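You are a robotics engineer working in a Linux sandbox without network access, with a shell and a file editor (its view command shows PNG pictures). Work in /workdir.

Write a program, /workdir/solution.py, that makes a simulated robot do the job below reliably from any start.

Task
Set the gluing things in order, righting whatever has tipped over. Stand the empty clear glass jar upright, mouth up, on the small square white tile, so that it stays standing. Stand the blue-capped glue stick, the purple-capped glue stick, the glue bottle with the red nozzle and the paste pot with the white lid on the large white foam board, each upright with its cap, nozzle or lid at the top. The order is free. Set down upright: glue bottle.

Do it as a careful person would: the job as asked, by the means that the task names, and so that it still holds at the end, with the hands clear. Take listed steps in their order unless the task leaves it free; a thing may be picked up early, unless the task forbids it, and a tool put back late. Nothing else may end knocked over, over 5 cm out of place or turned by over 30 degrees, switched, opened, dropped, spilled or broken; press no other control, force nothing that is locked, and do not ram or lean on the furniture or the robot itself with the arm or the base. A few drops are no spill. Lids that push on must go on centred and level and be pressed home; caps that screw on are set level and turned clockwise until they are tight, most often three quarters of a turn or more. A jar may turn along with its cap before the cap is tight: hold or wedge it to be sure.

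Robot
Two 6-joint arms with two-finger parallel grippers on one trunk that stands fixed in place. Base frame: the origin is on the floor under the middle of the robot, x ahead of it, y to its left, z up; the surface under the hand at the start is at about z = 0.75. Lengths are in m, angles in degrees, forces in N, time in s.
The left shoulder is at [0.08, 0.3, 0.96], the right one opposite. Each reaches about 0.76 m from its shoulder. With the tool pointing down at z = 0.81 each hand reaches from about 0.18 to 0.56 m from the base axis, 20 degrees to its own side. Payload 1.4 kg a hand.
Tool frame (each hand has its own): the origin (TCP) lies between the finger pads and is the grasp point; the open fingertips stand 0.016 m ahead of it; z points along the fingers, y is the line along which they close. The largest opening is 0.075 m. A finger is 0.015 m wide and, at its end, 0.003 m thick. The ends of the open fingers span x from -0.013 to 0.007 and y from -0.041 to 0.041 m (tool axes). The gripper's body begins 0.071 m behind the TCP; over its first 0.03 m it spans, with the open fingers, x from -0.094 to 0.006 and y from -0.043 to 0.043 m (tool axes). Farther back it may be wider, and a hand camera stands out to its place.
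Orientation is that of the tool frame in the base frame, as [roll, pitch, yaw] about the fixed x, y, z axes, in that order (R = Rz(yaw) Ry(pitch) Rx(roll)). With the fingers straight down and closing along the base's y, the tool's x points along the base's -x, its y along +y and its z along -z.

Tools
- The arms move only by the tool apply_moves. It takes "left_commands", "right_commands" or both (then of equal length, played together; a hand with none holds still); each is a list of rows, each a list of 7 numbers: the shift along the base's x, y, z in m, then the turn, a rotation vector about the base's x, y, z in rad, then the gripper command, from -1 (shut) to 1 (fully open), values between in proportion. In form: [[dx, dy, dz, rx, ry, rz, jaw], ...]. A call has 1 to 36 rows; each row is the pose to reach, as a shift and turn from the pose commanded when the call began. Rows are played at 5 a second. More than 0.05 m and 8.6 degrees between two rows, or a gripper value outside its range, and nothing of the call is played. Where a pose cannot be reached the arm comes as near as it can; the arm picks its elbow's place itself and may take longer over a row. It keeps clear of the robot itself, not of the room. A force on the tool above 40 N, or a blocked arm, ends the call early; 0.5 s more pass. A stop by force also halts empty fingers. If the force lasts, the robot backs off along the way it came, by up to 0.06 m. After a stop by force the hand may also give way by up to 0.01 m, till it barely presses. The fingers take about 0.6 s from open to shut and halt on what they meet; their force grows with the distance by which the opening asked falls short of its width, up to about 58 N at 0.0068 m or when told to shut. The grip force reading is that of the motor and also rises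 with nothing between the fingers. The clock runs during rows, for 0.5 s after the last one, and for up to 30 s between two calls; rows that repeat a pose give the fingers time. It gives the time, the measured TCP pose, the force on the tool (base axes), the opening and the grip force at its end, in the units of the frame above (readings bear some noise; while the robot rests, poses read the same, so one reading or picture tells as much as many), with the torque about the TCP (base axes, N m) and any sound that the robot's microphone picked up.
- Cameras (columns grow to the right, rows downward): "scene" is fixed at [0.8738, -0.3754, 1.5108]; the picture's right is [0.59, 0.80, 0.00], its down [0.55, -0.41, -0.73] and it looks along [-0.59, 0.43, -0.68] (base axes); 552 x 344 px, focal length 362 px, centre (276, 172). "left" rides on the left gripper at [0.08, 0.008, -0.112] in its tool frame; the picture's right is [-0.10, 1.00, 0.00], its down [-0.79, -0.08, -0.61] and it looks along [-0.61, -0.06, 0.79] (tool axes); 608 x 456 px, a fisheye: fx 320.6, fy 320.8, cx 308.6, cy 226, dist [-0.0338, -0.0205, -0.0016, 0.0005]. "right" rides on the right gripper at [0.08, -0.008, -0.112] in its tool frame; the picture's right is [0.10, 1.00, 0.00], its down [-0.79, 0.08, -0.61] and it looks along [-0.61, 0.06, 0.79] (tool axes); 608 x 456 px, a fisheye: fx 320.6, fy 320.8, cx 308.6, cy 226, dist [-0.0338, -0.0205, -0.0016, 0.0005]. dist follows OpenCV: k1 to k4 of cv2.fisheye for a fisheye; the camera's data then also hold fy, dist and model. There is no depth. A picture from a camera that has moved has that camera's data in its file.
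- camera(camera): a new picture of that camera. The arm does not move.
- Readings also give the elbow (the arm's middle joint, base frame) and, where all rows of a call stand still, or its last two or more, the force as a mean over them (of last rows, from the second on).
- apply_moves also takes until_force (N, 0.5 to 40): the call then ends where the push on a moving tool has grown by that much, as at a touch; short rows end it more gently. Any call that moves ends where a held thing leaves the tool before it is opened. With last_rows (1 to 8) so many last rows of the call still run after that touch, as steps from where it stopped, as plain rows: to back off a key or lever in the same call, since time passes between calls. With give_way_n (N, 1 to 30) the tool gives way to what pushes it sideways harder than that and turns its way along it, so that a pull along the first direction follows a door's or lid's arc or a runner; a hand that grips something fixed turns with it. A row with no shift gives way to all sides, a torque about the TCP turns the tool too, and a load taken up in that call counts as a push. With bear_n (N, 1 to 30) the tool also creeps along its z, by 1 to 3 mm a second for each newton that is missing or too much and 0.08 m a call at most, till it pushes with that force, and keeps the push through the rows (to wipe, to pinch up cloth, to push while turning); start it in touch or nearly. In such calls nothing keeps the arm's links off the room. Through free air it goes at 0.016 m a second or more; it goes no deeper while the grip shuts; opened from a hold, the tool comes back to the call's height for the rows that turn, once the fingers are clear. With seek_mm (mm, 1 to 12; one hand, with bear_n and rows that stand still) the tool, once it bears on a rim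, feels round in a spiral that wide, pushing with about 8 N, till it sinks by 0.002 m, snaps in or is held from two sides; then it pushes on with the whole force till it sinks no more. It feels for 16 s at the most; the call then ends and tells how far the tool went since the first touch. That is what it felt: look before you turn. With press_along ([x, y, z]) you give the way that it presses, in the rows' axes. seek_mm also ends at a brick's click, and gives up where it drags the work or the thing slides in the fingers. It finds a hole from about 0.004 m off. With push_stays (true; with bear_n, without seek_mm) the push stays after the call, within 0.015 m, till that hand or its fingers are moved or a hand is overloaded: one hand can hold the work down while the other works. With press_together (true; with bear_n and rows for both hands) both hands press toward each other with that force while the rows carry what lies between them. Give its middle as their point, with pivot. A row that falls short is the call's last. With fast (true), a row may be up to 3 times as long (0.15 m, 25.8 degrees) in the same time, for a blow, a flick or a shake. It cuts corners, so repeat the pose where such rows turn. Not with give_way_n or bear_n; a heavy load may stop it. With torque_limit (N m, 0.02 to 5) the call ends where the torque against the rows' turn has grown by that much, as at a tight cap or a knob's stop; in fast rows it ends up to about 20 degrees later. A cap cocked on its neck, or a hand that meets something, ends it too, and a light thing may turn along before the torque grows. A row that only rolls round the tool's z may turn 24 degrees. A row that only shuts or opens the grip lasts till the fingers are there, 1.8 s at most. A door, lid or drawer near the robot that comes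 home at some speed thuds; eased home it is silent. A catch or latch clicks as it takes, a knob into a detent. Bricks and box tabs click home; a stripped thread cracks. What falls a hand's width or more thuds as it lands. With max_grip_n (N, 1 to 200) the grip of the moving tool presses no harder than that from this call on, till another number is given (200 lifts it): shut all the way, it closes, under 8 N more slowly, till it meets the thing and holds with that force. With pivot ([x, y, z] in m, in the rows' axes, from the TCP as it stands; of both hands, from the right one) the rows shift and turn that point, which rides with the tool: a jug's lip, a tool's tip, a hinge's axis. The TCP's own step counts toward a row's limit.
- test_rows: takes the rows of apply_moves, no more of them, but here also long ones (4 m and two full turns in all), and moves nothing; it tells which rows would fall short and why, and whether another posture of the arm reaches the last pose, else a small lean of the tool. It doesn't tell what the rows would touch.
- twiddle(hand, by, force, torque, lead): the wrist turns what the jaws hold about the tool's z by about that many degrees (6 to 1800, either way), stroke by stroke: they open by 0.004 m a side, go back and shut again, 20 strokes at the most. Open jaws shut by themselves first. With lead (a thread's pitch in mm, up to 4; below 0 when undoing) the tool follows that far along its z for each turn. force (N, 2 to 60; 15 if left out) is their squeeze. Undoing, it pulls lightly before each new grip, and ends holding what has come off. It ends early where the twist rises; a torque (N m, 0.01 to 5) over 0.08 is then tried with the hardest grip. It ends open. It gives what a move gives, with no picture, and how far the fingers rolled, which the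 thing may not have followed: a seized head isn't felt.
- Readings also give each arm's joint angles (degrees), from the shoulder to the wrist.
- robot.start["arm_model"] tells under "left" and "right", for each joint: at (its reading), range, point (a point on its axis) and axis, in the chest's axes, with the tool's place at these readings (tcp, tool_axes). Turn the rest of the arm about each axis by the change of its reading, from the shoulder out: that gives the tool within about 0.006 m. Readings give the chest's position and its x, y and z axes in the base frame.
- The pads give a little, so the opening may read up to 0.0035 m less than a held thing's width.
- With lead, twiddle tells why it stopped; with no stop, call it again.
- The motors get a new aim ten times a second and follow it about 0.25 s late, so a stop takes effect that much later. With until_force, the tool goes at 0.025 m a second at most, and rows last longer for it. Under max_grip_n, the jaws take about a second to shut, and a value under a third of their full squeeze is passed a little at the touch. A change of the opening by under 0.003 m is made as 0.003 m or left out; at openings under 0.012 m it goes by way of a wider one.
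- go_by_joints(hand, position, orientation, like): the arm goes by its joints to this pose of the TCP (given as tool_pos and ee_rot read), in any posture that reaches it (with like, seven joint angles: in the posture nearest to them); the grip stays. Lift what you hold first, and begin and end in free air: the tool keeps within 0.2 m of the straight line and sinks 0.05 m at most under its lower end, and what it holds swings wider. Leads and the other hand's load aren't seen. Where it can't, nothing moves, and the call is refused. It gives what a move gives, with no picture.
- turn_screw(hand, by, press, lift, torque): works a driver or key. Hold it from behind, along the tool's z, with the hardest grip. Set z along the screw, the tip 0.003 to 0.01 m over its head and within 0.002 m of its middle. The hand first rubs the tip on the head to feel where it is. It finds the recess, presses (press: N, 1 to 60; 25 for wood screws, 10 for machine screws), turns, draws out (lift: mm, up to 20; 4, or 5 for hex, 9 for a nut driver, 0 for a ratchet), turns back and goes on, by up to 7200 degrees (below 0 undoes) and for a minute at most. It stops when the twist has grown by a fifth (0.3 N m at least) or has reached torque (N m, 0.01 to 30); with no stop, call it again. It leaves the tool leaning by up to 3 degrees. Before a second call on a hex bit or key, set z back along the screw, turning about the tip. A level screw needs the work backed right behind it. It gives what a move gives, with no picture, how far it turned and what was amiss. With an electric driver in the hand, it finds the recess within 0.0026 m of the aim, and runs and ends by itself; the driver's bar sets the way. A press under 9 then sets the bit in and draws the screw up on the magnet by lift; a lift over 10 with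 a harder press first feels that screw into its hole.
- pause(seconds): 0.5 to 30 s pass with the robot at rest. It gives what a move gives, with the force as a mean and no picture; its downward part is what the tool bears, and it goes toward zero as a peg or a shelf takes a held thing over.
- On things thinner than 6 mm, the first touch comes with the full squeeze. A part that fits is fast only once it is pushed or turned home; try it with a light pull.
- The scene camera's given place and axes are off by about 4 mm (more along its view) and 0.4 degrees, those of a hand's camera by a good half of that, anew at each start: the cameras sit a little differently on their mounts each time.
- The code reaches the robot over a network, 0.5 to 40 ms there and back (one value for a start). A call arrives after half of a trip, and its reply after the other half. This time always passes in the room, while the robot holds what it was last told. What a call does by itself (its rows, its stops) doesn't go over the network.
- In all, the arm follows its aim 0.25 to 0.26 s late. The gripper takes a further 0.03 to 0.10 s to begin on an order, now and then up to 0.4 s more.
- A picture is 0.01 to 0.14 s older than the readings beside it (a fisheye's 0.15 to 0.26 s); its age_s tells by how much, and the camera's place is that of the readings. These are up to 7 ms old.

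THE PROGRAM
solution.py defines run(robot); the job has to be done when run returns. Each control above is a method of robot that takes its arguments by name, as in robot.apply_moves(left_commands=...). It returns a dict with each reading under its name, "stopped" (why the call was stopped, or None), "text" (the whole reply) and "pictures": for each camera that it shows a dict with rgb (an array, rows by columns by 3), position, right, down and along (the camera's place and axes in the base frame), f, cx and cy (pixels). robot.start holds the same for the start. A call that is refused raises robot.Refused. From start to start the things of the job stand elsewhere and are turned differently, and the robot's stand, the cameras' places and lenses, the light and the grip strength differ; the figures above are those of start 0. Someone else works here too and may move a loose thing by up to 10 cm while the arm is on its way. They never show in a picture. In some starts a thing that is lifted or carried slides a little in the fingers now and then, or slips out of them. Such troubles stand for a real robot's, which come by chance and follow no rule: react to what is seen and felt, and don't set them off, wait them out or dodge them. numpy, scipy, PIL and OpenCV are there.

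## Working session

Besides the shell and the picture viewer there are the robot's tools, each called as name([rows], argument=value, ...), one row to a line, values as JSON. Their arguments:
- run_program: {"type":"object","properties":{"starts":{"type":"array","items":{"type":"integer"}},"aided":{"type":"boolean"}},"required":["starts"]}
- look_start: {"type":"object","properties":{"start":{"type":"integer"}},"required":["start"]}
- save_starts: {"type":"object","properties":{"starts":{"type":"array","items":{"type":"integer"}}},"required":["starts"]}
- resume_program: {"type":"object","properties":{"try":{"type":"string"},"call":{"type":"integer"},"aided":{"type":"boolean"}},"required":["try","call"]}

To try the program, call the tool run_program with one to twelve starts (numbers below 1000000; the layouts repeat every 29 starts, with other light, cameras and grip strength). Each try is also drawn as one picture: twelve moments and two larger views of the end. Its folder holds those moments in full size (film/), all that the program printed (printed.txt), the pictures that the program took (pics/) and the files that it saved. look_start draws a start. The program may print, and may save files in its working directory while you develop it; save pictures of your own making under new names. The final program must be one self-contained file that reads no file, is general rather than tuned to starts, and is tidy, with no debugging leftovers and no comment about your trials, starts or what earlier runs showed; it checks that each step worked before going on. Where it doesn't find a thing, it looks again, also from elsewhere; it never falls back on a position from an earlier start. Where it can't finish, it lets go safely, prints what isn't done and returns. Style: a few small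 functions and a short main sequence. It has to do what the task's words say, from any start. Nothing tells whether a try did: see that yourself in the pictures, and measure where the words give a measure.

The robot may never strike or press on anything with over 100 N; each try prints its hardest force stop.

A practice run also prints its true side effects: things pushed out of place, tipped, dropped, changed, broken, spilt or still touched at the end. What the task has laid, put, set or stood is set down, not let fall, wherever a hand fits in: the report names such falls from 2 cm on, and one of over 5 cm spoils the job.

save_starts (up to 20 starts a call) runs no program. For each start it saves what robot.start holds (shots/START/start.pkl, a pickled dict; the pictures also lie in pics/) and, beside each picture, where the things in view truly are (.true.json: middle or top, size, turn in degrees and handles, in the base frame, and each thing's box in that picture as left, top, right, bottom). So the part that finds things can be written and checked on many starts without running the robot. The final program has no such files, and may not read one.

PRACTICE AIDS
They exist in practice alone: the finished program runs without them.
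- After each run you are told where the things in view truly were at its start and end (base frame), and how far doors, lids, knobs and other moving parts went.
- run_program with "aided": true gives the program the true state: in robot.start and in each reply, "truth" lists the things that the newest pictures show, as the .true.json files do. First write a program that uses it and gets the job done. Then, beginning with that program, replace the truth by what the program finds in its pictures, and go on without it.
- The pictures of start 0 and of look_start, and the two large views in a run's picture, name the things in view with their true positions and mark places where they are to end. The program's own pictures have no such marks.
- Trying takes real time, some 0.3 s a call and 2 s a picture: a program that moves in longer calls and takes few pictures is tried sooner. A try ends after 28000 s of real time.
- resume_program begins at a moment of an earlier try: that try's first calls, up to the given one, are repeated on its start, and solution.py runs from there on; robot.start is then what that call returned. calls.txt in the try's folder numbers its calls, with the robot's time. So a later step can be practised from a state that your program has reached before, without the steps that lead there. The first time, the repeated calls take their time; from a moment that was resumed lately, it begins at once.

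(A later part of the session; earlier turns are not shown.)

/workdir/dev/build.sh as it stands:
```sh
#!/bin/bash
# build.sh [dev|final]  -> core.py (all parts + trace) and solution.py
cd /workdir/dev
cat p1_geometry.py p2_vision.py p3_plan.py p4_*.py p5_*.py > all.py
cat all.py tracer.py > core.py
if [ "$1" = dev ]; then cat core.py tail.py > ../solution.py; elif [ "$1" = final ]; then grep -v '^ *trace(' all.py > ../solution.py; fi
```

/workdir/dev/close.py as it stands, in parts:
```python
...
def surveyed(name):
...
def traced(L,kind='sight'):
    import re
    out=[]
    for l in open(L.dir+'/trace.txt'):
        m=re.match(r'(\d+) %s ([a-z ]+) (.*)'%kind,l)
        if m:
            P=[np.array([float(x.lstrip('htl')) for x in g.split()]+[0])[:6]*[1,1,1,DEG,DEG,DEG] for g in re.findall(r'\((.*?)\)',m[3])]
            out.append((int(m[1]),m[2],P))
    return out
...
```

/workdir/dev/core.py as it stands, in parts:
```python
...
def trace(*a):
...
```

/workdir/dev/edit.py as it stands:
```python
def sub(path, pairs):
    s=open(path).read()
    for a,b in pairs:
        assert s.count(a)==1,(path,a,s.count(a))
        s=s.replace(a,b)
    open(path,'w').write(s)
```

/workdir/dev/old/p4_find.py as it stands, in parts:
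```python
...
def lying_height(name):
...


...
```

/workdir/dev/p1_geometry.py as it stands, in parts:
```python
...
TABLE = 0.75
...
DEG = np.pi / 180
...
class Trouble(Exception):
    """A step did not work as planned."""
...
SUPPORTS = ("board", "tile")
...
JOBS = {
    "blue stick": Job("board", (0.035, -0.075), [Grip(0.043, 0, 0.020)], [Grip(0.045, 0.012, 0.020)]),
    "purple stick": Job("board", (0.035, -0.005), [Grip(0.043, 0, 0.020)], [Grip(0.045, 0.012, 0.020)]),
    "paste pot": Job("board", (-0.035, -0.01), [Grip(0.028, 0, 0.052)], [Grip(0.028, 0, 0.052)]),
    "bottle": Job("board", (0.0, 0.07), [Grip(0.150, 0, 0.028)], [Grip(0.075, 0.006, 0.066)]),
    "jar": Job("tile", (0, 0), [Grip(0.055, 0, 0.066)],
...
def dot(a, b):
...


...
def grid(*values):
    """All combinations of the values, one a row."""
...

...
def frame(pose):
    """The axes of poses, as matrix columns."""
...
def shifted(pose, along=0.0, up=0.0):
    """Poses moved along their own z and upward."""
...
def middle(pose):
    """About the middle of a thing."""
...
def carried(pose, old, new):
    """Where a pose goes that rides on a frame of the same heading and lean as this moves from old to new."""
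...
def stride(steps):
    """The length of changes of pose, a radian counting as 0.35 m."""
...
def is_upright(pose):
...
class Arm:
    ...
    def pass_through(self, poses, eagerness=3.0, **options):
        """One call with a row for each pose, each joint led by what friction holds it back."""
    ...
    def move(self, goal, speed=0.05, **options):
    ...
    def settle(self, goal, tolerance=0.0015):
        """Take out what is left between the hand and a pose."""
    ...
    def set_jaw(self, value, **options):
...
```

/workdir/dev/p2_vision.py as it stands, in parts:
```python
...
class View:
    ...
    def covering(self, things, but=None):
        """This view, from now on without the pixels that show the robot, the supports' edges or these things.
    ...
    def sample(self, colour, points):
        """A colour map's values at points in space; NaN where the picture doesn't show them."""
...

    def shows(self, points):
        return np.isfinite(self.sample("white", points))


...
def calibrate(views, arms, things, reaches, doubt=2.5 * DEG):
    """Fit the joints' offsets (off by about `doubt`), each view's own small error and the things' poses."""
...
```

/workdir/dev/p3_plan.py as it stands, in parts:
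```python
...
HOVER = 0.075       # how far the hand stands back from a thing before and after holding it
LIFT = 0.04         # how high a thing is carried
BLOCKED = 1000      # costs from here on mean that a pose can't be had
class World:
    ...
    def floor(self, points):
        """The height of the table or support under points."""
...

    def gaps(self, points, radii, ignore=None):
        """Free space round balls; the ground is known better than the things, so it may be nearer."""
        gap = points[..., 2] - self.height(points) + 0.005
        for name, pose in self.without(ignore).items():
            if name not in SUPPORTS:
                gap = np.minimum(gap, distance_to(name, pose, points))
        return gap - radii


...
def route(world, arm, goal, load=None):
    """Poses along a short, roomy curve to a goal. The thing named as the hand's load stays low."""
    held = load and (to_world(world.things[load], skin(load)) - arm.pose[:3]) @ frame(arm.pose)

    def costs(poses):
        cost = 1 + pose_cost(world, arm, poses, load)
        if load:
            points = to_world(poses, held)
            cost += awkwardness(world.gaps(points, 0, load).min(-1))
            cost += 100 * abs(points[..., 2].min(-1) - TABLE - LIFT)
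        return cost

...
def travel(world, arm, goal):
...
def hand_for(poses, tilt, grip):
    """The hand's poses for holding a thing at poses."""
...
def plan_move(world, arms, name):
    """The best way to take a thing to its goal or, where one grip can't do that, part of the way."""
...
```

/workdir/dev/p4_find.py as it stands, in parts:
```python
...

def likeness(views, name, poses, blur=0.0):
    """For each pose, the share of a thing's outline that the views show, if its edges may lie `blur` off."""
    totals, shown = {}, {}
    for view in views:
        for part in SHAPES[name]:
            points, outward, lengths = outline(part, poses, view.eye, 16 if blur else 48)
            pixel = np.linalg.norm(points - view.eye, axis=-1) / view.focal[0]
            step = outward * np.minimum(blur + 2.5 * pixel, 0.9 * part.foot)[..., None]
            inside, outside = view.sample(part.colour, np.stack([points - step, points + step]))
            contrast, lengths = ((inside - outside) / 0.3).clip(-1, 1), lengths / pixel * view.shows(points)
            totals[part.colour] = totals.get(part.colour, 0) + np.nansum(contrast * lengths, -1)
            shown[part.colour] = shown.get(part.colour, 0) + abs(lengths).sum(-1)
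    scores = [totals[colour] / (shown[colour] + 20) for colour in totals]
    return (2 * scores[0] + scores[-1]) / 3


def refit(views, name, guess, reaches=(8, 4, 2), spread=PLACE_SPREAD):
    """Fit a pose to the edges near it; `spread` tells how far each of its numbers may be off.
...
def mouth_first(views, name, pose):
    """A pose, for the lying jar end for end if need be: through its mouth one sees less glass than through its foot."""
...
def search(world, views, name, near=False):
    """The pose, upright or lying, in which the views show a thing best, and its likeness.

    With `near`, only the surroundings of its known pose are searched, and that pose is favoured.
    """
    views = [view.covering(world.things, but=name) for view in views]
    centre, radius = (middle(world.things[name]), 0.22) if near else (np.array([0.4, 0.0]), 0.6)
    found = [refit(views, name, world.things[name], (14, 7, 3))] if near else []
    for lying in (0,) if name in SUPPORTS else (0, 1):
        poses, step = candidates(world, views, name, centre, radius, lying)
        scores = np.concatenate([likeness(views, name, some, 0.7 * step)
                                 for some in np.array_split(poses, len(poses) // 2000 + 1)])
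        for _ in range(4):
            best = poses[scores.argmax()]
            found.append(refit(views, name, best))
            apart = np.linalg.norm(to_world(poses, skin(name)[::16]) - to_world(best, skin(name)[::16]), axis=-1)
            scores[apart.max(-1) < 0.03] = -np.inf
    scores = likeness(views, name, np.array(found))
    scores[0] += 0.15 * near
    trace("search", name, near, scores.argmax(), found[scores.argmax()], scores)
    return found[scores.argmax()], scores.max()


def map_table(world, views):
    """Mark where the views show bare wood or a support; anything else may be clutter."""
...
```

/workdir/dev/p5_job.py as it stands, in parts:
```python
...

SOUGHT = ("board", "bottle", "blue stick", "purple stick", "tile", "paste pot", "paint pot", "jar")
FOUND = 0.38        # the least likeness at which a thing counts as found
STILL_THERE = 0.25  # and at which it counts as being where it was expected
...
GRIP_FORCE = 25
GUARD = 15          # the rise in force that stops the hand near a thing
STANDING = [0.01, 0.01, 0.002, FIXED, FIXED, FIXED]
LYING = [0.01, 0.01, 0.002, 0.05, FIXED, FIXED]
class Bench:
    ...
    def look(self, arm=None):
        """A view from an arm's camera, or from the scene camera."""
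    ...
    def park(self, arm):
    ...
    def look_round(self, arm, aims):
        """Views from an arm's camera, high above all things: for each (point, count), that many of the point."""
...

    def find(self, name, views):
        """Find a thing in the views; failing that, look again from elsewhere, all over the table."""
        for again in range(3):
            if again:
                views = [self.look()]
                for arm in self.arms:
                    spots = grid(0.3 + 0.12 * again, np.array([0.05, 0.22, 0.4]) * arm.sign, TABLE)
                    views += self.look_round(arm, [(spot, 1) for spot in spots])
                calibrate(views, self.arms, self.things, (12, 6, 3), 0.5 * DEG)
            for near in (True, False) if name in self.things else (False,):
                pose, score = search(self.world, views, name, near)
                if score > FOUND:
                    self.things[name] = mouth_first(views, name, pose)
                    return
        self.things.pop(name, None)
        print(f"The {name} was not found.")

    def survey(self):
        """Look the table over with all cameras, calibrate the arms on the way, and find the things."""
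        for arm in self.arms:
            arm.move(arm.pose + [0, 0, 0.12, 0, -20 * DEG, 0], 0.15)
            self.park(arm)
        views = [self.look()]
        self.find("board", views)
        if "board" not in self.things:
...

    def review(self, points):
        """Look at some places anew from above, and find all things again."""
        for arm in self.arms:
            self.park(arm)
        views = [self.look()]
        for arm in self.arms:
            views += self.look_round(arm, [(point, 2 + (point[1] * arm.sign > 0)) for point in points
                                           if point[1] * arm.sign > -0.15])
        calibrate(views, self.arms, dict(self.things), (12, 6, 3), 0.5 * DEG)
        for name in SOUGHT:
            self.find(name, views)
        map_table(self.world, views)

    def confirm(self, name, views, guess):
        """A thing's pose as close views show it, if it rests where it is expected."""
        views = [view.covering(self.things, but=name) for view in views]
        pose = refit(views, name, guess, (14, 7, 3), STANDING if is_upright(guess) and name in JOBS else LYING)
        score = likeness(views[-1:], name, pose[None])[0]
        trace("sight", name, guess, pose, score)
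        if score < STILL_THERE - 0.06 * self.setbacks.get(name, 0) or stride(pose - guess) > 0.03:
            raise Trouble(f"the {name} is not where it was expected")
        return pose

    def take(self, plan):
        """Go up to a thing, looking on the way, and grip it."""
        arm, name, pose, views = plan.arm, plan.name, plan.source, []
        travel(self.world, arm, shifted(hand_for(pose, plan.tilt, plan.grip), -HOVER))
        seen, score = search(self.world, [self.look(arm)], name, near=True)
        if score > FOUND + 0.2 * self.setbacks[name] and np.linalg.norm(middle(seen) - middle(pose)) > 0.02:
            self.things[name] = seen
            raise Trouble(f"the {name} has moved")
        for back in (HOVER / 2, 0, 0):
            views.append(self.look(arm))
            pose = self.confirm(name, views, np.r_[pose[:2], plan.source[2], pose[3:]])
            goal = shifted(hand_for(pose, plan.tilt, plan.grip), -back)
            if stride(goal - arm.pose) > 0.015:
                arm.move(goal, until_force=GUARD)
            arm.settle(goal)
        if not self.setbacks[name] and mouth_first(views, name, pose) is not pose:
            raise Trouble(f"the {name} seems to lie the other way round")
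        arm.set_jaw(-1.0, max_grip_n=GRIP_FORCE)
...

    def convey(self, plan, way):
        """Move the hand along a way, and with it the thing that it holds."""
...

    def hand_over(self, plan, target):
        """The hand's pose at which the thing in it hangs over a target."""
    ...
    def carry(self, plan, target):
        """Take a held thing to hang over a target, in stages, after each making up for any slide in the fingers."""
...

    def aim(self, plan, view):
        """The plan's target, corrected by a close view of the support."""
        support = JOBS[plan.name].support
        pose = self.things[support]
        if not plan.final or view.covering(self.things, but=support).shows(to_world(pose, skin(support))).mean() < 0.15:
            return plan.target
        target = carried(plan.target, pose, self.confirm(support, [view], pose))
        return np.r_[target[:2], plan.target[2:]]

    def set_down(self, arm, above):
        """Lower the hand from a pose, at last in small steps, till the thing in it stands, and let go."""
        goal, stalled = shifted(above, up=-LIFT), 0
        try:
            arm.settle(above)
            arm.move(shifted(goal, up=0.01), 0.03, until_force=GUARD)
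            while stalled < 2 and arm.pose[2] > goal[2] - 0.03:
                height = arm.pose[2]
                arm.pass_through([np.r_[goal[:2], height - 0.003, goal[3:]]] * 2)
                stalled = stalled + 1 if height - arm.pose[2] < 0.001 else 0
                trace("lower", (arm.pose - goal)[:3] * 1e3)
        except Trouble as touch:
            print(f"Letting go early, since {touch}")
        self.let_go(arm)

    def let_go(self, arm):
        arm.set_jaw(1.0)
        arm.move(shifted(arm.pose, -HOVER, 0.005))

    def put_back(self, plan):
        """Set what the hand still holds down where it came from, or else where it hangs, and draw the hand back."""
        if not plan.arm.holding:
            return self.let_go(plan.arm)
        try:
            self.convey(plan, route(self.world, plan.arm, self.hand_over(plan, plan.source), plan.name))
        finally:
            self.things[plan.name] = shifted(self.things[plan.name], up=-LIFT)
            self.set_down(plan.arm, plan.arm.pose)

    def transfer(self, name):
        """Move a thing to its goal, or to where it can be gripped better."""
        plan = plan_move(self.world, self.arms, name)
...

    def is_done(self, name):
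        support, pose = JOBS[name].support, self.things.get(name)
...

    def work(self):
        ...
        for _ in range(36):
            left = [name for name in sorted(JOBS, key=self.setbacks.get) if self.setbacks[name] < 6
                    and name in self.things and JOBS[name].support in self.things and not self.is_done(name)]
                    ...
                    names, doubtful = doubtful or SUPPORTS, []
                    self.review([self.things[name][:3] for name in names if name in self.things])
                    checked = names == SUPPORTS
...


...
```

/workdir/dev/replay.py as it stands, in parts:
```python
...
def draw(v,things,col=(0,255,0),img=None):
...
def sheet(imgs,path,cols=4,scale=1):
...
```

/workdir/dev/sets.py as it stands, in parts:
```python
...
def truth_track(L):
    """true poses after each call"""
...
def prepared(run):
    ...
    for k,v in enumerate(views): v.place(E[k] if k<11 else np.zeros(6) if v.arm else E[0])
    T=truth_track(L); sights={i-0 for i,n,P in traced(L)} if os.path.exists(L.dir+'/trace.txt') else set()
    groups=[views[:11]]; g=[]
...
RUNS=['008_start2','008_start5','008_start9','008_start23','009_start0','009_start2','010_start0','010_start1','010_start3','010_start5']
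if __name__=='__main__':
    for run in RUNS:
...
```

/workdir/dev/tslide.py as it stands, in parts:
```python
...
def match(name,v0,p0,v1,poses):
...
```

```bash
cd /workdir/dev; cat > /tmp/e.py <<'E'
import sys; sys.path.insert(0,'/workdir/dev')
from edit import sub
sub('p2_vision.py',[
('''    def shows(self, points):
        return np.isfinite(self.sample("white", points))
''','''    def shows(self, colour, points):
        return np.isfinite(self.sample("solid" if colour == "glass" else colour, points))
''')])
sub('p4_find.py',[
('''def likeness(views, name, poses, blur=0.0):
    """For each pose, the share of a thing's outline that the views show, if its edges may lie `blur` off."""
''','''def likeness(views, name, poses, blur=0.0, unseen=0.0):
    """For each pose, the share of a thing's outline that the views show, if its edges may lie `blur` off.

    What is hidden is left out, or else counts as much as `unseen`.
    """
'''),
('''            contrast, lengths = ((inside - outside) / 0.3).clip(-1, 1), lengths / pixel * view.shows(points)
            totals[part.colour] = totals.get(part.colour, 0) + np.nansum(contrast * lengths, -1)
            shown[part.colour] = shown.get(part.colour, 0) + abs(lengths).sum(-1)
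''','''            contrast = np.nan_to_num(((inside - outside) * np.sign(lengths) / 0.3).clip(-1, 1), nan=unseen)
            weights = abs(lengths) / pixel * (unseen > 0 or view.shows(part.colour, points))
            totals[part.colour] = totals.get(part.colour, 0) + dot(contrast, weights)
            shown[part.colour] = shown.get(part.colour, 0) + weights.sum(-1)
'''),
('''    With `near`, only the surroundings of its known pose are searched, and that pose is favoured.
''','''    With `near`, only the surroundings of its known pose are searched, and that pose is favoured.
'''),
('''    found = [refit(views, name, world.things[name], (14, 7, 3))] if near else []
''','''    found = [refit(views, name, world.things[name], (14, 7, 3))] if name in world.things else []
'''),
])
sub('p3_plan.py',[
('''            cost += 100 * abs(points[..., 2].min(-1) - TABLE - LIFT)
''','''            cost += 100 * abs(points[..., 2].min(-1) - TABLE - LIFT) + 5 * (world.height(points) > TABLE + 0.01).any(-1)
'''),
('The thing named as the hand\'s load stays low.','The hand\'s load, if any, stays low and over free ground.'),
])
s=open('p5_job.py').read()
def swap(s,a,b,new): return s[:s.index(a)]+new+s[s.index(b):]
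s=swap(s,'    def find(self','    def survey(','''    def look_at(self, points):
        """Views of some points from above, by the cameras that can get there."""
        return [view for arm in self.arms for view in self.look_round(
            arm, [(point, 2 + (point[1] * arm.sign > 0)) for point in points if point[1] * arm.sign > -0.15])]

    def look_over(self, x):
        """Views along the whole width of the table."""
        return [view for arm in self.arms for view in self.look_round(
            arm, [(spot, 1) for spot in grid(x, np.array([0.05, 0.22, 0.4]) * arm.sign, TABLE)])]

    def find(self, name, views):
        """Find a thing in the views. While in doubt, add views of its last place and then of the whole table."""
        known = name in self.things
        for again, enough in enumerate(FOUND):
            near = known and again < 2
            if again:
                views += self.look_at([middle(self.things[name])]) if near else self.look_over(0.25 + 0.1 * again)
                calibrate(views, self.arms, dict(self.things), (12, 6, 3), 0.5 * DEG)
            pose, score = search(self.world, views, name, near)
            if score > enough:
                self.things[name] = mouth_first(views, name, pose)
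                return
        self.things.pop(name, None)
        print(f"The {name} was not found.")

''')
s=swap(s,'    def review(self','    def convey(','''    def review(self, points):
        """Look at some places anew from above, and find the things round them again."""
        for arm in self.arms:
            self.park(arm)
        views = [self.look()] + self.look_at(points)
        calibrate(views, self.arms, dict(self.things), (12, 6, 3), 0.5 * DEG)
        for name in SOUGHT:
            if name not in self.things or np.linalg.norm(points - middle(self.things[name]), axis=1).min() < 0.16:
                self.find(name, views)
        map_table(self.world, views)

    def confirm(self, name, views, guess):
        """A thing's pose as close views show it, if it rests where it is expected."""
        views = [view.covering(self.things, but=name) for view in views]
        pose = refit(views, name, guess, (14, 7, 3), STANDING if is_upright(guess) and name in JOBS else LYING)
        score = likeness(views[-1:], name, pose[None], unseen=0.35)[0]
        trace("sight", name, guess, pose, score)
        if score < STILL_THERE - 0.02 * self.setbacks.get(name, 0) or stride(pose - guess) > 0.03:
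            raise Trouble(f"the {name} is not where it was expected")
        return pose

    def close_in(self, plan):
        """Bring the open fingers round a thing, looking on the way; gives its pose."""
        arm, name, pose, views = plan.arm, plan.name, plan.source, []
        for back in (HOVER / 2, 0, 0):
            views.append(self.look(arm))
            pose = self.confirm(name, views, np.r_[pose[:2], plan.source[2], pose[3:]])
            goal = shifted(hand_for(pose, plan.tilt, plan.grip), -back)
            if stride(goal - arm.pose) > 0.015:
                arm.move(goal, until_force=GUARD)
            arm.settle(goal)
        if not self.setbacks[name] and mouth_first(views, name, pose) is not pose:
            raise Trouble(f"the {name} seems to lie the other way round")
        return pose

    def take(self, plan):
        """Go up to a thing, see that it is still there, and grip it."""
        arm, name, hover = plan.arm, plan.name, shifted(hand_for(plan.source, plan.tilt, plan.grip), -HOVER)
        travel(self.world, arm, hover)
        seen, score = search(self.world, [self.look(arm)], name, near=True)
        if score > FOUND[0] + 0.1 * self.setbacks[name] and np.linalg.norm(middle(seen) - middle(plan.source)) > 0.02:
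            self.things[name] = seen
            raise Trouble(f"the {name} has moved")
        try:
            pose = self.close_in(plan)
        except Trouble:
            arm.move(hover)
            raise
        arm.set_jaw(-1.0, max_grip_n=GRIP_FORCE)
        trace("grip", name, arm.opening)
        hand, across = arm.pose, frame(arm.pose)[:, 1]
        self.things[name] = np.r_[pose[:3] + across * dot(across, hand[:3] - pose[:3]), hand[3], pose[4], hand[5]]

''')
s=swap(s,'    def aim(self','    def is_done(','''    def aim(self, plan, view):
        """The plan's target, corrected by a close view of the support."""
        if not plan.final:
            return plan.target
        support = JOBS[plan.name].support
        target = carried(plan.target, self.things[support], self.confirm(support, [view], self.things[support]))
        return np.r_[target[:2], plan.target[2:]]

    def set_down(self, arm, above, drop):
        """Lower the hand from a pose, after `drop` in small steps, till the thing in it stands, and open it."""
        stalled = 0
        try:
            arm.settle(above)
            arm.move(shifted(above, up=-drop), 0.03, until_force=GUARD)
            while stalled < 2 and arm.pose[2] > above[2] - LIFT - 0.02:
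                height = arm.pose[2]
                arm.pass_through([np.r_[above[:2], height - 0.003, above[3:]]] * 2)
                stalled = stalled + 1 if height - arm.pose[2] < 0.001 else 0
                trace("lower", (arm.pose - above)[:3] * 1e3)
        except Trouble as touch:
            print(f"Letting go early, since {touch}")
        arm.set_jaw(1.0)

    def give_up(self, plan):
        """Set down on the spot what the fingers may still hold, and take the hand straight up."""
        arm = plan.arm
        arm.set_jaw(-1.0)
        if arm.holding:
            self.set_down(arm, arm.pose, 0)
        self.things[plan.name] = self.world.at_rest(plan.name, self.things[plan.name])
        arm.move(shifted(arm.pose, up=0.07))
        arm.set_jaw(1.0)

    def transfer(self, name):
        """Move a thing to its goal, or to where it can be gripped better."""
        plan = plan_move(self.world, self.arms, name)
        trace("plan", plan.name, plan.arm.side, plan.cost, hand_for(plan.source, plan.tilt, plan.grip), hand_for(plan.target, plan.tilt, plan.grip))
        if plan.cost >= BLOCKED:
            raise Trouble(f"no hand can get at the {name}")
        arm = plan.arm
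        self.park(self.arms[1 - self.arms.index(arm)])
        self.take(plan)
        try:
            above = self.hand_over(plan, self.aim(plan, self.carry(plan, plan.target)))
        except Trouble:
            self.give_up(plan)
            raise
        self.things[name] = plan.target
        self.set_down(arm, above, LIFT - 0.01)
        arm.move(shifted(arm.pose, -HOVER, 0.005))
        seen = self.confirm(name, [self.look(arm)], plan.target)
        if not plan.final:
            self.things[name] = np.r_[seen[:2], plan.target[2], seen[3:]]

''')
open('p5_job.py','w').write(s)
sub('p5_job.py',[
('FOUND = 0.38        # the least likeness at which a thing counts as found','FOUND = (0.55, 0.55, 0.46, 0.4)      # the least likeness at which a thing counts as found, look after look'),
('GUARD = 15 ','GUARD = 25 '),
('sorted(JOBS, key=self.setbacks.get) if self.setbacks[name] < 6','sorted(JOBS, key=lambda name: self.setbacks[name] // 2) if self.setbacks[name] < 7'),
('[self.things[name][:3] for name in names if name in self.things]','np.array([middle(self.things[name]) for name in names if name in self.things])'),
])
sub('p3_plan.py',[
('''    def gaps(self''','''    def at_rest(self, name, pose):
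        """About where a thing comes to rest that is let go at a pose: standing or lying, whichever is nearer."""
        tilt = np.round(pose[4] / (np.pi / 2)) * np.pi / 2
        height = self.floor(pose[None, :3])[0] + (tilt != 0) * lying_height(name)
        return np.r_[pose[:2], height, pose[3], tilt, 0]

    def gaps(self'''),
])
E
python /tmp/e.py; ./build.sh; cat > tconf.py <<'E'
from sets import *
def things_at(L,b):
    """replay of the program's belief, from the trace"""
    import re; T=dict(b.things); out={}
    for l in open(L.dir+'/trace.txt'):
        m=re.match(r'(\d+) (sight|search) ([a-z ]+?) (\(|True|False)',l)
        if not m: continue
        P=[np.array([float(x.lstrip('htl')) for x in g.split()]+[0])[:6]*[1,1,1,DEG,DEG,DEG] for g in re.findall(r'\((.*?)\)',l)]
        if m[2]=='sight' and m[3] not in SUPPORTS: T[m[3]]=P[0]
        out[int(m[1]),m[3]]=dict(T)
    return out
if __name__=='__main__':
  R={}; rng=np.random.default_rng(0)
  for run in sys.argv[1:]:
    L,b,views=surveyed(run); V=lambda i:[v for v in views if v.i<=i and v.arm][-1]; TT=things_at(L,b); T=truth_track(L)
    for i,n,P in traced(L):
        if n not in SUPPORTS and np.linalg.norm(middle(P[1])-middle(T[i][n]))>0.03 and n!='jar': continue
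        th=TT[i,n]; sp=STANDING if is_upright(P[0]) and n in JOBS else LYING
        v=[V(i).covering(th,but=n)]; s=likeness(v,n,refit(v,n,P[1],(7,3),sp)[None],unseen=0.35)[0]
        a=rng.random()*7; g=P[1]+np.r_[0.07*np.cos(a),0.07*np.sin(a),0,0,0,0]; v=[V(i).covering({**th,n:g,**({'paint pot':P[1]} if 0 else {})},but=n)]
        f=likeness(v,n,refit(v,n,g,(14,7,3),sp)[None],unseen=0.35)[0]
        R.setdefault(n,[]).append((s,f,run[2:]+':%d'%i))
  for n,r in R.items():
    s,f=np.array([x[:2] for x in r]).T; print(n,len(r),'true',np.percentile(s,[0,5,25,50]),'false',np.percentile(f,[25,50,75,95]),[x[2].replace('start','') for x in r if x[0]<0.28])
E
python tconf.py 011_start1 011_start3 011_start4 011_start6 012_start0 012_start1 012_start5 012_start6 012_start7 012_start10
```

```text
blue stick 40 true [0.34 0.37 0.49 0.64] false [0.04 0.11 0.18 0.28] []
board 37 true [0.39 0.41 0.55 0.6 ] false [0.2  0.24 0.27 0.34] []
purple stick 43 true [0.29 0.35 0.5  0.61] false [0.06 0.1  0.18 0.31] []
paste pot 48 true [0.42 0.47 0.56 0.66] false [0.12 0.17 0.26 0.55] []
bottle 46 true [0.13 0.47 0.57 0.6 ] false [0.06 0.1  0.14 0.19] ['2_7:164', '2_7:171']
jar 102 true [0.27 0.41 0.5  0.57] false [0.14 0.19 0.24 0.33] ['2_5:667']
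tile 11 true [0.52 0.58 0.74 0.83] false [0.06 0.11 0.13 0.25] []
```

```bash
cd /workdir/dev; grep -E '^(16[0-9]|17[01]) sight' ../runs/012_start7/trace.txt | cut -c1-150; python - <<'E'
from tconf import *
L,b,views=surveyed('012_start7'); TT=things_at(L,b); im=[]
for i,n,P in traced(L):
    if i in (161,164,171):
        v=[v for v in views if v.i<=i and v.arm][-1].covering(TT[i,n],but=n); img=draw(v,{n:P[1]}); img[np.isnan(v.blind[0])]//=2; img[np.isnan(v.blind[1]),1]//=2; im.append(img)
sheet(im,'c.png',3,0.9)
E
```

```text
161 sight bottle (0.4294 0.0612 0.7500 h-41.7 t-0.0 l0) (0.4289 0.0597 0.7502 h-41.7 t-0.0 l-0) 0.7349
164 sight bottle (0.4289 0.0597 0.7500 h-41.7 t-0.0 l-0) (0.4296 0.0592 0.7493 h-41.7 t-0.0 l-0) 0.7003
171 sight bottle (0.4296 0.0592 0.7500 h-41.7 t-0.0 l-0) (0.4292 0.0600 0.7500 h-41.7 t-0.0 l-0) 0.5892
```

View /workdir/view/c.png

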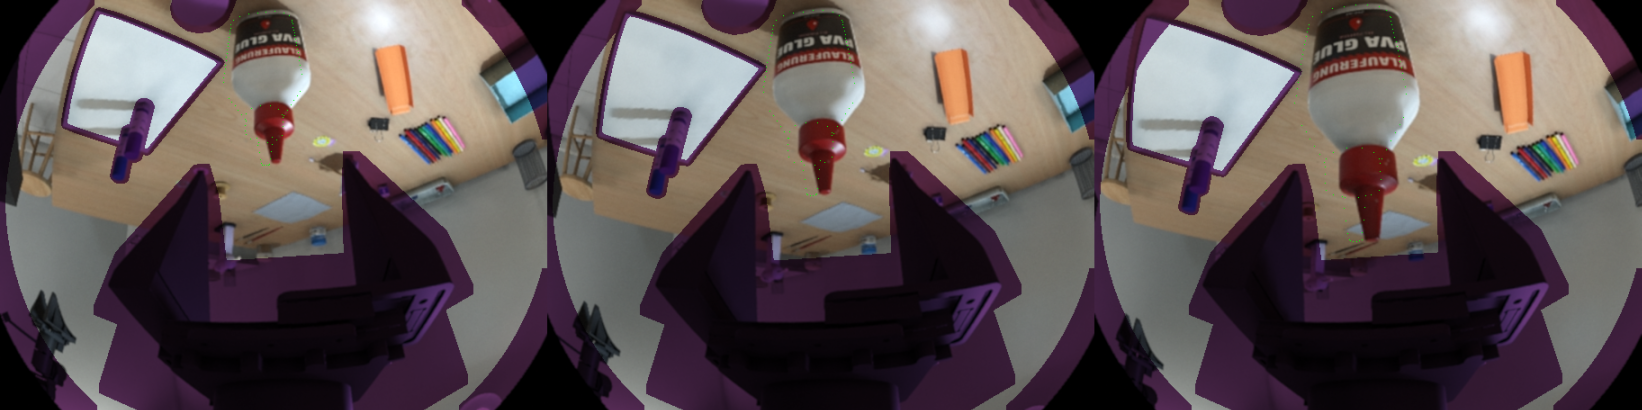

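```bash
cd /workdir/dev; ./build.sh dev; EV='topple("purple stick",100)' timeout 400 python mock.py 1 2>&1 | grep -v 'settle\|lower\|search\|sight\|grip\|held [bpj]' | cut -c1-150 | tail -22
```

```text
   mock: released blue stick (0.465 -0.185 0.755 h-15 t0 l0) low 0.0 mm
plan purple stick right 2.544 (0.5934 -0.0560 0.7930 h15.0 t145.0 l0) (0.4607 -0.1108 0.7980 h-60.0 t145.0 l0)
   mock: SLIP purple stick (0.537 -0.064 0.760 h100 t90 l0)
Looking again, since the held thing left the tool.
TROUBLE the held thing left the tool
plan purple stick right 1238 (0.5218 -0.0230 0.7709 h100.8 t155.0 l0) (0.2799 -0.0301 0.7709 h45.0 t155.0 l0)
Looking again, since no hand can get at the purple stick.
TROUBLE no hand can get at the purple stick
plan paste pot left 3.994 (0.4342 0.0899 0.7780 h-75.0 t135.0 l0) (0.3886 -0.1181 0.7830 h-75.0 t135.0 l0)
   mock: released paste pot (0.394 -0.122 0.754 h-75 t0 l0) low 0.0 mm
plan bottle right 2.444 (0.5517 0.0820 0.9000 h77.2 t120.0 l0) (0.4238 -0.0382 0.9050 h60.0 t120.0 l0)
   mock: released bottle (0.430 -0.040 0.753 h60 t0 l0) low 0.0 mm
plan jar left 11.6 (0.5898 0.3097 0.7830 h1.0 t155.0 l0) (0.4274 0.3997 0.7830 h105.0 t155.0 l0)
   mock: released jar (0.443 0.355 0.784 h105 t90 l0) low 0.0 mm
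plan jar left 4.185 (0.4275 0.4005 0.7830 h104.9 t215.0 l0) (0.4100 0.2060 0.8060 h30.0 t125.0 l0)
   mock: released jar (0.412 0.203 0.755 h30 t0 l0) low 0.0 mm
plan purple stick left 21.93 (0.5219 -0.0101 0.7692 h-79.9 t140.0 l-5) (0.5077 0.0633 0.7692 h-15.0 t140.0 l0)
   mock: released purple stick (0.566 0.051 0.760 h165 t90 l0) low 0.0 mm
plan purple stick right 8.863 (0.5060 0.0644 0.7677 h-14.8 t130.0 l0) (0.3834 -0.1908 0.8092 h-90.0 t220.0 l0)
   mock: released purple stick (0.389 -0.186 0.755 h-90 t0 l0) low 0.0 mm
All things stand in their places.
calls 339 pics 118 robot s 824 cpu 113 {'jar': 1, 'bottle': 14, 'paste pot': 8, 'paint pot': 26, 'blue stick': 17, 'purple stick': 18, 'table': 1}
```

run_program(starts=[1,10,11,13,14,15], aided=true)

```text
start 1: the program ran to its end; ended at 615 s after 334 calls; force stops 0; side effects: none; picture: runs/013_start1/film.png
truly, at the start (base frame, m): rinsing jar middle [0.591, 0.31, 0.782], turned -89.0 degrees; drip tile middle [0.415, 0.205, 0.753], turned 69.0 degrees; white glue bottle middle [0.558, 0.082, 0.837], turned 168.0 degrees; foam base board top [0.43, -0.111, 0.755], turned -90.0 degrees; glue stick middle [0.58, -0.151, 0.791], turned -90.0 degrees; glue stick middle [0.6, -0.061, 0.791], turned -90.0 degrees; paste pot middle [0.44, 0.089, 0.775], turned -90.0 degrees; foam base board middle [0.43, -0.111, 0.752], turned -90.0 degrees; glue stick cap middle [0.58, -0.151, 0.822], turned -90.0 degrees; blue glue stick knob middle [0.58, -0.151, 0.756], turned to -0.0 degrees (shut 0.0, open 720.0); paper swim ring middle [0.63, -0.335, 0.75], its own corners [[0.619, -0.324, 0.75], [0.619, -0.346, 0.75], [0.641, -0.346, 0.75], [0.641, -0.324, 0.75]], 100% lying open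; paper swim ring middle [0.635, -0.265, 0.75], its own corners [[0.624, -0.254, 0.75], [0.624, -0.276, 0.75], [0.646, -0.276, 0.75], [0.646, -0.254, 0.75]], 100% lying open; paint pot lid middle [0.48, 0.309, 0.797], turned -90.0 degrees; paint pot middle [0.48, 0.309, 0.775], turned -90.0 degrees; glue stick cap middle [0.6, -0.061, 0.822], turned -90.0 degrees; wooden parasol stand middle [0.7, -0.295, 0.763], turned -90.0 degrees
truly, at the end (base frame, m): rinsing jar middle [0.413, 0.211, 0.8], turned -160.0 degrees; drip tile middle [0.415, 0.205, 0.753], turned 69.0 degrees; white glue bottle middle [0.425, -0.037, 0.842], turned 165.0 degrees; foam base board top [0.431, -0.111, 0.755], turned -90.0 degrees; glue stick middle [0.469, -0.189, 0.796], turned -134.0 degrees; glue stick middle [0.465, -0.121, 0.796], turned -150.0 degrees; paste pot middle [0.398, -0.122, 0.78], turned -91.0 degrees; paint pot lid middle [0.48, 0.309, 0.797], turned -90.0 degrees; paint pot middle [0.48, 0.309, 0.775], turned -90.0 degrees
truly, parts that move: blue glue stick knob turns from 0 (shut) to 720 (open) degrees: -0 at the start, -0 to -0 on the way, -0 at the end; purple glue stick knob turns from 0 (shut) to 720 (open) degrees: -0 at the start, -0 to -0 on the way, -0 at the end; black binder clip jaw turns from 0 (shut) to 38 (open) degrees: -0 at the start, -0 to -0 on the way, -0 at the end; black binder clip upper wire turns from 0 (shut) to 160 (open) degrees: -0 at the start, -0 to -0 on the way, -0 at the end; black binder clip lower wire turns from 0 (shut) to 160 (open) degrees: -0 at the start, -0 to -0 on the way, -0 at the end
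All things stand in their places.

start 10: the program ran to its end; ended at 694 s after 368 calls; force stops 0; side effects: none; picture: runs/013_start10/film.png
truly, at the start (base frame, m): rinsing jar middle [0.541, 0.351, 0.782], turned -89.0 degrees; drip tile middle [0.389, 0.256, 0.753], turned 77.0 degrees; white glue bottle middle [0.504, 0.1, 0.837], turned 129.0 degrees; foam base board top [0.38, -0.07, 0.755], turned -90.0 degrees; glue stick middle [0.53, -0.11, 0.791], turned -90.0 degrees; glue stick middle [0.55, -0.02, 0.791], turned -90.0 degrees; paste pot middle [0.39, 0.13, 0.775], turned -90.0 degrees; paper swim ring middle [0.58, -0.285, 0.75], its own corners [[0.569, -0.274, 0.75], [0.569, -0.296, 0.75], [0.591, -0.296, 0.75], [0.591, -0.274, 0.75]], 100% lying open; glue stick cap middle [0.53, -0.11, 0.822], turned -90.0 degrees; paper swim ring middle [0.585, -0.215, 0.75], its own corners [[0.574, -0.204, 0.75], [0.574, -0.226, 0.75], [0.596, -0.226, 0.75], [0.596, -0.204, 0.75]], 100% lying open; blue glue stick knob middle [0.53, -0.11, 0.756], turned to -0.0 degrees (shut 0.0, open 720.0); foam base board middle [0.38, -0.07, 0.752], turned -90.0 degrees; paint pot lid middle [0.43, 0.35, 0.797], turned -90.0 degrees; wooden parasol stand middle [0.65, -0.245, 0.763], turned -90.0 degrees; paint pot middle [0.43, 0.35, 0.775], turned -90.0 degrees; glue stick cap middle [0.55, -0.02, 0.822], turned -90.0 degrees
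truly, at the end (base frame, m): rinsing jar middle [0.389, 0.252, 0.8], turned -45.0 degrees; drip tile middle [0.389, 0.256, 0.753], turned 77.0 degrees; white glue bottle middle [0.382, -0.003, 0.842], turned 153.0 degrees; glue stick middle [0.417, -0.14, 0.796], turned -90.0 degrees; glue stick middle [0.415, -0.071, 0.796], turned -61.0 degrees; paste pot middle [0.348, -0.078, 0.78], turned -105.0 degrees; paint pot lid middle [0.43, 0.35, 0.797], turned -90.0 degrees; paint pot middle [0.43, 0.35, 0.775], turned -90.0 degrees
truly, parts that move: blue glue stick knob turns from 0 (shut) to 720 (open) degrees: -0 at the start, -0 to -0 on the way, 0 at the end; purple glue stick knob turns from 0 (shut) to 720 (open) degrees: -0 at the start, -0 to -0 on the way, -0 at the end; black binder clip jaw turns from 0 (shut) to 38 (open) degrees: -0 at the start, -0 to -0 on the way, -0 at the end; black binder clip upper wire turns from 0 (shut) to 160 (open) degrees: -0 at the start, -0 to -0 on the way, -0 at the end; black binder clip lower wire turns from 0 (shut) to 160 (open) degrees: -0 at the start, -0 to -0 on the way, -0 at the end
Looking again, since stopped in row 6 (left hand): the held thing left the tool; the commanded pose is now the measured one.
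All things stand in their places.

start 11: the program ran to its end; ended at 894 s after 426 calls; force stops 0; side effects: none; picture: runs/013_start11/film.png
truly, at the start (base frame, m): rinsing jar middle [0.541, 0.208, 0.782], turned -89.0 degrees; drip tile middle [0.321, 0.207, 0.753], turned -159.0 degrees; white glue bottle middle [0.472, -0.001, 0.837], turned 52.0 degrees; foam base board top [0.38, -0.213, 0.755], turned -90.0 degrees; glue stick middle [0.53, -0.253, 0.791], turned -90.0 degrees; glue stick middle [0.55, -0.163, 0.791], turned -90.0 degrees; paste pot middle [0.39, -0.013, 0.775], turned -90.0 degrees; paint pot lid middle [0.43, 0.207, 0.797], turned -90.0 degrees; paint pot middle [0.43, 0.207, 0.775], turned -90.0 degrees; glue stick cap middle [0.53, -0.253, 0.822], turned -90.0 degrees; foam base board middle [0.38, -0.213, 0.752], turned -90.0 degrees; blue glue stick knob middle [0.53, -0.253, 0.756], turned to -0.0 degrees (shut 0.0, open 720.0); glue stick cap middle [0.55, -0.163, 0.822], turned -90.0 degrees; paper swim ring middle [0.58, -0.285, 0.75], its own corners [[0.569, -0.274, 0.75], [0.569, -0.296, 0.75], [0.591, -0.296, 0.75], [0.591, -0.274, 0.75]], 100% lying open; paper swim ring middle [0.585, -0.215, 0.75], its own corners [[0.574, -0.204, 0.75], [0.574, -0.226, 0.75], [0.596, -0.226, 0.75], [0.596, -0.204, 0.75]], 100% lying open; wooden parasol stand middle [0.65, -0.245, 0.763], turned -90.0 degrees
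truly, at the end (base frame, m): rinsing jar middle [0.322, 0.213, 0.8], turned 7.0 degrees; drip tile middle [0.321, 0.207, 0.753], turned -159.0 degrees; white glue bottle middle [0.383, -0.147, 0.842], turned 25.0 degrees; foam base board top [0.38, -0.213, 0.755], turned -90.0 degrees; glue stick middle [0.42, -0.289, 0.796], turned -165.0 degrees; glue stick middle [0.417, -0.221, 0.796], turned -90.0 degrees; paste pot middle [0.349, -0.226, 0.78], turned -105.0 degrees; glue stick cap middle [0.42, -0.289, 0.827], turned -165.0 degrees; blue glue stick knob middle [0.42, -0.289, 0.761], turned to 0.0 degrees (shut 0.0, open 720.0); paste pot lid middle [0.349, -0.226, 0.802], turned -105.0 degrees; glue stick cap middle [0.417, -0.221, 0.827], turned -90.0 degrees; purple glue stick knob middle [0.417, -0.221, 0.761], turned to -0.0 degrees (shut 0.0, open 720.0); foam base board middle [0.38, -0.213, 0.752], turned -90.0 degrees; paint pot lid middle [0.43, 0.207, 0.797], turned -90.0 degrees
truly, parts that move: blue glue stick knob turns from 0 (shut) to 720 (open) degrees: -0 at the start, -0 to -0 on the way, 0 at the end; hot glue rod slides from 0 (shut) to 45 (open) mm: 0 at the start, 0 to 0 on the way, 0 at the end; purple glue stick knob turns from 0 (shut) to 720 (open) degrees: -0 at the start, -0 to -0 on the way, -0 at the end; black binder clip jaw turns from 0 (shut) to 38 (open) degrees: -0 at the start, -0 to -0 on the way, -0 at the end; black binder clip upper wire turns from 0 (shut) to 160 (open) degrees: -0 at the start, -0 to -0 on the way, -0 at the end; black binder clip lower wire turns from 0 (shut) to 160 (open) degrees: -0 at the start, -0 to -0 on the way, -0 at the end
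Looking again, since the purple stick is not where it was expected.
Looking again, since the jar is not where it was expected.
Looking again, since the jar is not where it was expected.
All things stand in their places.

start 13: the program ran to its end; ended at 764 s after 394 calls; force stops 0; side effects: none; picture: runs/013_start13/film.png
truly, at the start (base frame, m): rinsing jar middle [0.591, 0.168, 0.782], turned -89.0 degrees; drip tile middle [0.474, 0.078, 0.753], turned 87.0 degrees; white glue bottle middle [0.549, -0.05, 0.837], turned -112.0 degrees; foam base board top [0.43, -0.253, 0.755], turned -90.0 degrees; glue stick middle [0.58, -0.293, 0.791], turned -90.0 degrees; glue stick middle [0.6, -0.203, 0.791], turned -90.0 degrees; paste pot middle [0.44, -0.053, 0.775], turned -90.0 degrees; foam base board middle [0.43, -0.253, 0.752], turned -90.0 degrees; paint pot lid middle [0.48, 0.167, 0.797], turned -90.0 degrees; glue stick cap middle [0.58, -0.293, 0.822], turned -90.0 degrees; paint pot middle [0.48, 0.167, 0.775], turned -90.0 degrees; blue glue stick knob middle [0.58, -0.293, 0.756], turned to -0.0 degrees (shut 0.0, open 720.0); glue stick cap middle [0.6, -0.203, 0.822], turned -90.0 degrees; purple glue stick knob middle [0.6, -0.203, 0.756], turned to -0.0 degrees (shut 0.0, open 720.0); paste pot lid middle [0.44, -0.053, 0.797], turned -90.0 degrees; paper swim ring middle [0.63, -0.335, 0.75], its own corners [[0.619, -0.324, 0.75], [0.619, -0.346, 0.75], [0.641, -0.346, 0.75], [0.641, -0.324, 0.75]], 100% lying open
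truly, at the end (base frame, m): rinsing jar middle [0.478, 0.076, 0.8], turned -163.0 degrees; drip tile middle [0.474, 0.078, 0.753], turned 87.0 degrees; white glue bottle middle [0.433, -0.178, 0.842], turned -107.0 degrees; foam base board top [0.431, -0.253, 0.755], turned -90.0 degrees; glue stick middle [0.468, -0.325, 0.796], turned -149.0 degrees; glue stick middle [0.469, -0.26, 0.796], turned -120.0 degrees; paste pot middle [0.398, -0.263, 0.78], turned -90.0 degrees; glue stick cap middle [0.468, -0.325, 0.827], turned -149.0 degrees; paste pot lid middle [0.398, -0.263, 0.802], turned -90.0 degrees; blue glue stick knob middle [0.468, -0.325, 0.761], turned to 0.0 degrees (shut 0.0, open 720.0); glue stick cap middle [0.469, -0.26, 0.827], turned -120.0 degrees; foam base board middle [0.431, -0.253, 0.752], turned -90.0 degrees; purple glue stick knob middle [0.469, -0.26, 0.761], turned to -0.0 degrees (shut 0.0, open 720.0)
truly, parts that move: blue glue stick knob turns from 0 (shut) to 720 (open) degrees: -0 at the start, -0 to -0 on the way, 0 at the end; purple glue stick knob turns from 0 (shut) to 720 (open) degrees: -0 at the start, -0 to -0 on the way, -0 at the end; black binder clip jaw turns from 0 (shut) to 38 (open) degrees: -0 at the start, -0 to -0 on the way, -0 at the end; black binder clip upper wire turns from 0 (shut) to 160 (open) degrees: -0 at the start, -0 to -0 on the way, -0 at the end; black binder clip lower wire turns from 0 (shut) to 160 (open) degrees: -0 at the start, -0 to -0 on the way, -0 at the end
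Looking again, since the jar has moved.
Looking again, since the jar is not where it was expected.
All things stand in their places.

start 14: the program ran to its end; ended at 790 s after 383 calls; force stops 0; side effects: none; picture: runs/013_start14/film.png
truly, at the start (base frame, m): rinsing jar middle [0.541, 0.317, 0.782], turned -89.0 degrees; drip tile middle [0.431, 0.214, 0.753], turned -81.0 degrees; white glue bottle middle [0.502, 0.073, 0.837], turned 78.0 degrees; foam base board top [0.38, -0.104, 0.755], turned -90.0 degrees; glue stick middle [0.53, -0.144, 0.791], turned -90.0 degrees; glue stick middle [0.55, -0.054, 0.791], turned -90.0 degrees; paste pot middle [0.39, 0.096, 0.775], turned -90.0 degrees; glue stick cap middle [0.53, -0.144, 0.822], turned -90.0 degrees; paper swim ring middle [0.58, -0.335, 0.75], its own corners [[0.569, -0.324, 0.75], [0.569, -0.346, 0.75], [0.591, -0.346, 0.75], [0.591, -0.324, 0.75]], 100% lying open; paper swim ring middle [0.585, -0.265, 0.75], its own corners [[0.574, -0.254, 0.75], [0.574, -0.276, 0.75], [0.596, -0.276, 0.75], [0.596, -0.254, 0.75]], 100% lying open; foam base board middle [0.38, -0.104, 0.752], turned -90.0 degrees; blue glue stick knob middle [0.53, -0.144, 0.756], turned to -0.0 degrees (shut 0.0, open 720.0); paint pot lid middle [0.43, 0.316, 0.797], turned -90.0 degrees; wooden parasol stand middle [0.65, -0.295, 0.763], turned -90.0 degrees; paint pot middle [0.43, 0.316, 0.775], turned -90.0 degrees; glue stick cap middle [0.55, -0.054, 0.822], turned -90.0 degrees
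truly, at the end (base frame, m): rinsing jar middle [0.43, 0.21, 0.8], turned -55.0 degrees; drip tile middle [0.431, 0.214, 0.753], turned -81.0 degrees; white glue bottle middle [0.38, -0.033, 0.842], turned 34.0 degrees; glue stick middle [0.418, -0.176, 0.796], turned -90.0 degrees; glue stick middle [0.414, -0.101, 0.796], turned -45.0 degrees; paste pot middle [0.346, -0.114, 0.78], turned -105.0 degrees; paint pot lid middle [0.43, 0.316, 0.797], turned -90.0 degrees; paint pot middle [0.43, 0.316, 0.775], turned -90.0 degrees; glue stick cap middle [0.418, -0.176, 0.827], turned -90.0 degrees; paper swim ring middle [0.58, -0.335, 0.75], its own corners [[0.569, -0.324, 0.75], [0.569, -0.346, 0.75], [0.591, -0.346, 0.75], [0.591, -0.324, 0.75]], 100% lying open
truly, parts that move: blue glue stick knob turns from 0 (shut) to 720 (open) degrees: -0 at the start, -0 to -0 on the way, 0 at the end; purple glue stick knob turns from 0 (shut) to 720 (open) degrees: -0 at the start, -0 to -0 on the way, -0 at the end; black binder clip jaw turns from 0 (shut) to 38 (open) degrees: -0 at the start, -0 to -0 on the way, -0 at the end; black binder clip upper wire turns from 0 (shut) to 160 (open) degrees: -0 at the start, -0 to -0 on the way, -0 at the end
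Looking again, since found no clear way.
Looking again, since found no clear way.
All things stand in their places.

start 15: the program ran to its end; ended at 989 s after 471 calls; force stops 0; side effects: none; picture: runs/013_start15/film.png
truly, at the start (base frame, m): rinsing jar middle [0.541, 0.163, 0.782], turned -89.0 degrees; drip tile middle [0.324, 0.17, 0.753], turned 176.0 degrees; white glue bottle middle [0.487, 0.014, 0.837], turned -84.0 degrees; foam base board top [0.38, -0.258, 0.755], turned -90.0 degrees; glue stick middle [0.53, -0.298, 0.791], turned -90.0 degrees; glue stick middle [0.55, -0.208, 0.791], turned -90.0 degrees; paste pot middle [0.39, -0.058, 0.775], turned -90.0 degrees; foam base board middle [0.38, -0.258, 0.752], turned -90.0 degrees; glue stick cap middle [0.53, -0.298, 0.822], turned -90.0 degrees; paint pot lid middle [0.43, 0.162, 0.797], turned -90.0 degrees; blue glue stick knob middle [0.53, -0.298, 0.756], turned to -0.0 degrees (shut 0.0, open 720.0); glue stick cap middle [0.55, -0.208, 0.822], turned -90.0 degrees; paint pot middle [0.43, 0.162, 0.775], turned -90.0 degrees; purple glue stick knob middle [0.55, -0.208, 0.756], turned to -0.0 degrees (shut 0.0, open 720.0); paper swim ring middle [0.58, -0.335, 0.75], its own corners [[0.569, -0.324, 0.75], [0.569, -0.346, 0.75], [0.591, -0.346, 0.75], [0.591, -0.324, 0.75]], 100% lying open; paper swim ring middle [0.585, -0.265, 0.75], its own corners [[0.574, -0.254, 0.75], [0.574, -0.276, 0.75], [0.596, -0.276, 0.75], [0.596, -0.254, 0.75]], 100% lying open
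truly, at the end (base frame, m): rinsing jar middle [0.327, 0.18, 0.8], turned -7.0 degrees; drip tile middle [0.324, 0.17, 0.753], turned 176.0 degrees; white glue bottle middle [0.384, -0.187, 0.842], turned -101.0 degrees; foam base board top [0.38, -0.258, 0.755], turned -90.0 degrees; glue stick middle [0.418, -0.333, 0.796], turned -91.0 degrees; glue stick middle [0.417, -0.261, 0.796], turned -90.0 degrees; paste pot middle [0.347, -0.274, 0.78], turned -59.0 degrees; glue stick cap middle [0.418, -0.333, 0.827], turned -91.0 degrees; paste pot lid middle [0.347, -0.274, 0.802], turned -59.0 degrees; blue glue stick knob middle [0.418, -0.333, 0.761], turned to 0.2 degrees (shut 0.0, open 720.0); glue stick cap middle [0.417, -0.261, 0.827], turned -90.0 degrees; foam base board middle [0.38, -0.258, 0.752], turned -90.0 degrees; purple glue stick knob middle [0.417, -0.261, 0.761], turned to -0.0 degrees (shut 0.0, open 720.0); paper swim ring middle [0.58, -0.335, 0.75], its own corners [[0.569, -0.324, 0.75], [0.569, -0.346, 0.75], [0.591, -0.346, 0.75], [0.591, -0.324, 0.75]], 100% lying open
truly, parts that move: blue glue stick knob turns from 0 (shut) to 720 (open) degrees: -0 at the start, -0 to 0.2 on the way, 0.2 at the end; purple glue stick knob turns from 0 (shut) to 720 (open) degrees: -0 at the start, -0 to -0 on the way, -0 at the end; black binder clip jaw turns from 0 (shut) to 38 (open) degrees: -0 at the start, -0 to -0 on the way, -0 at the end; black binder clip upper wire turns from 0 (shut) to 160 (open) degrees: -0 at the start, -0 to -0 on the way, -0 at the end
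Looking again, since the blue stick is not where it was expected.
Looking again, since the paste pot is not where it was expected.
Looking again, since the paste pot is not where it was expected.
Looking again, since the fingers don't hold the paste pot well.
All things stand in their places.
```

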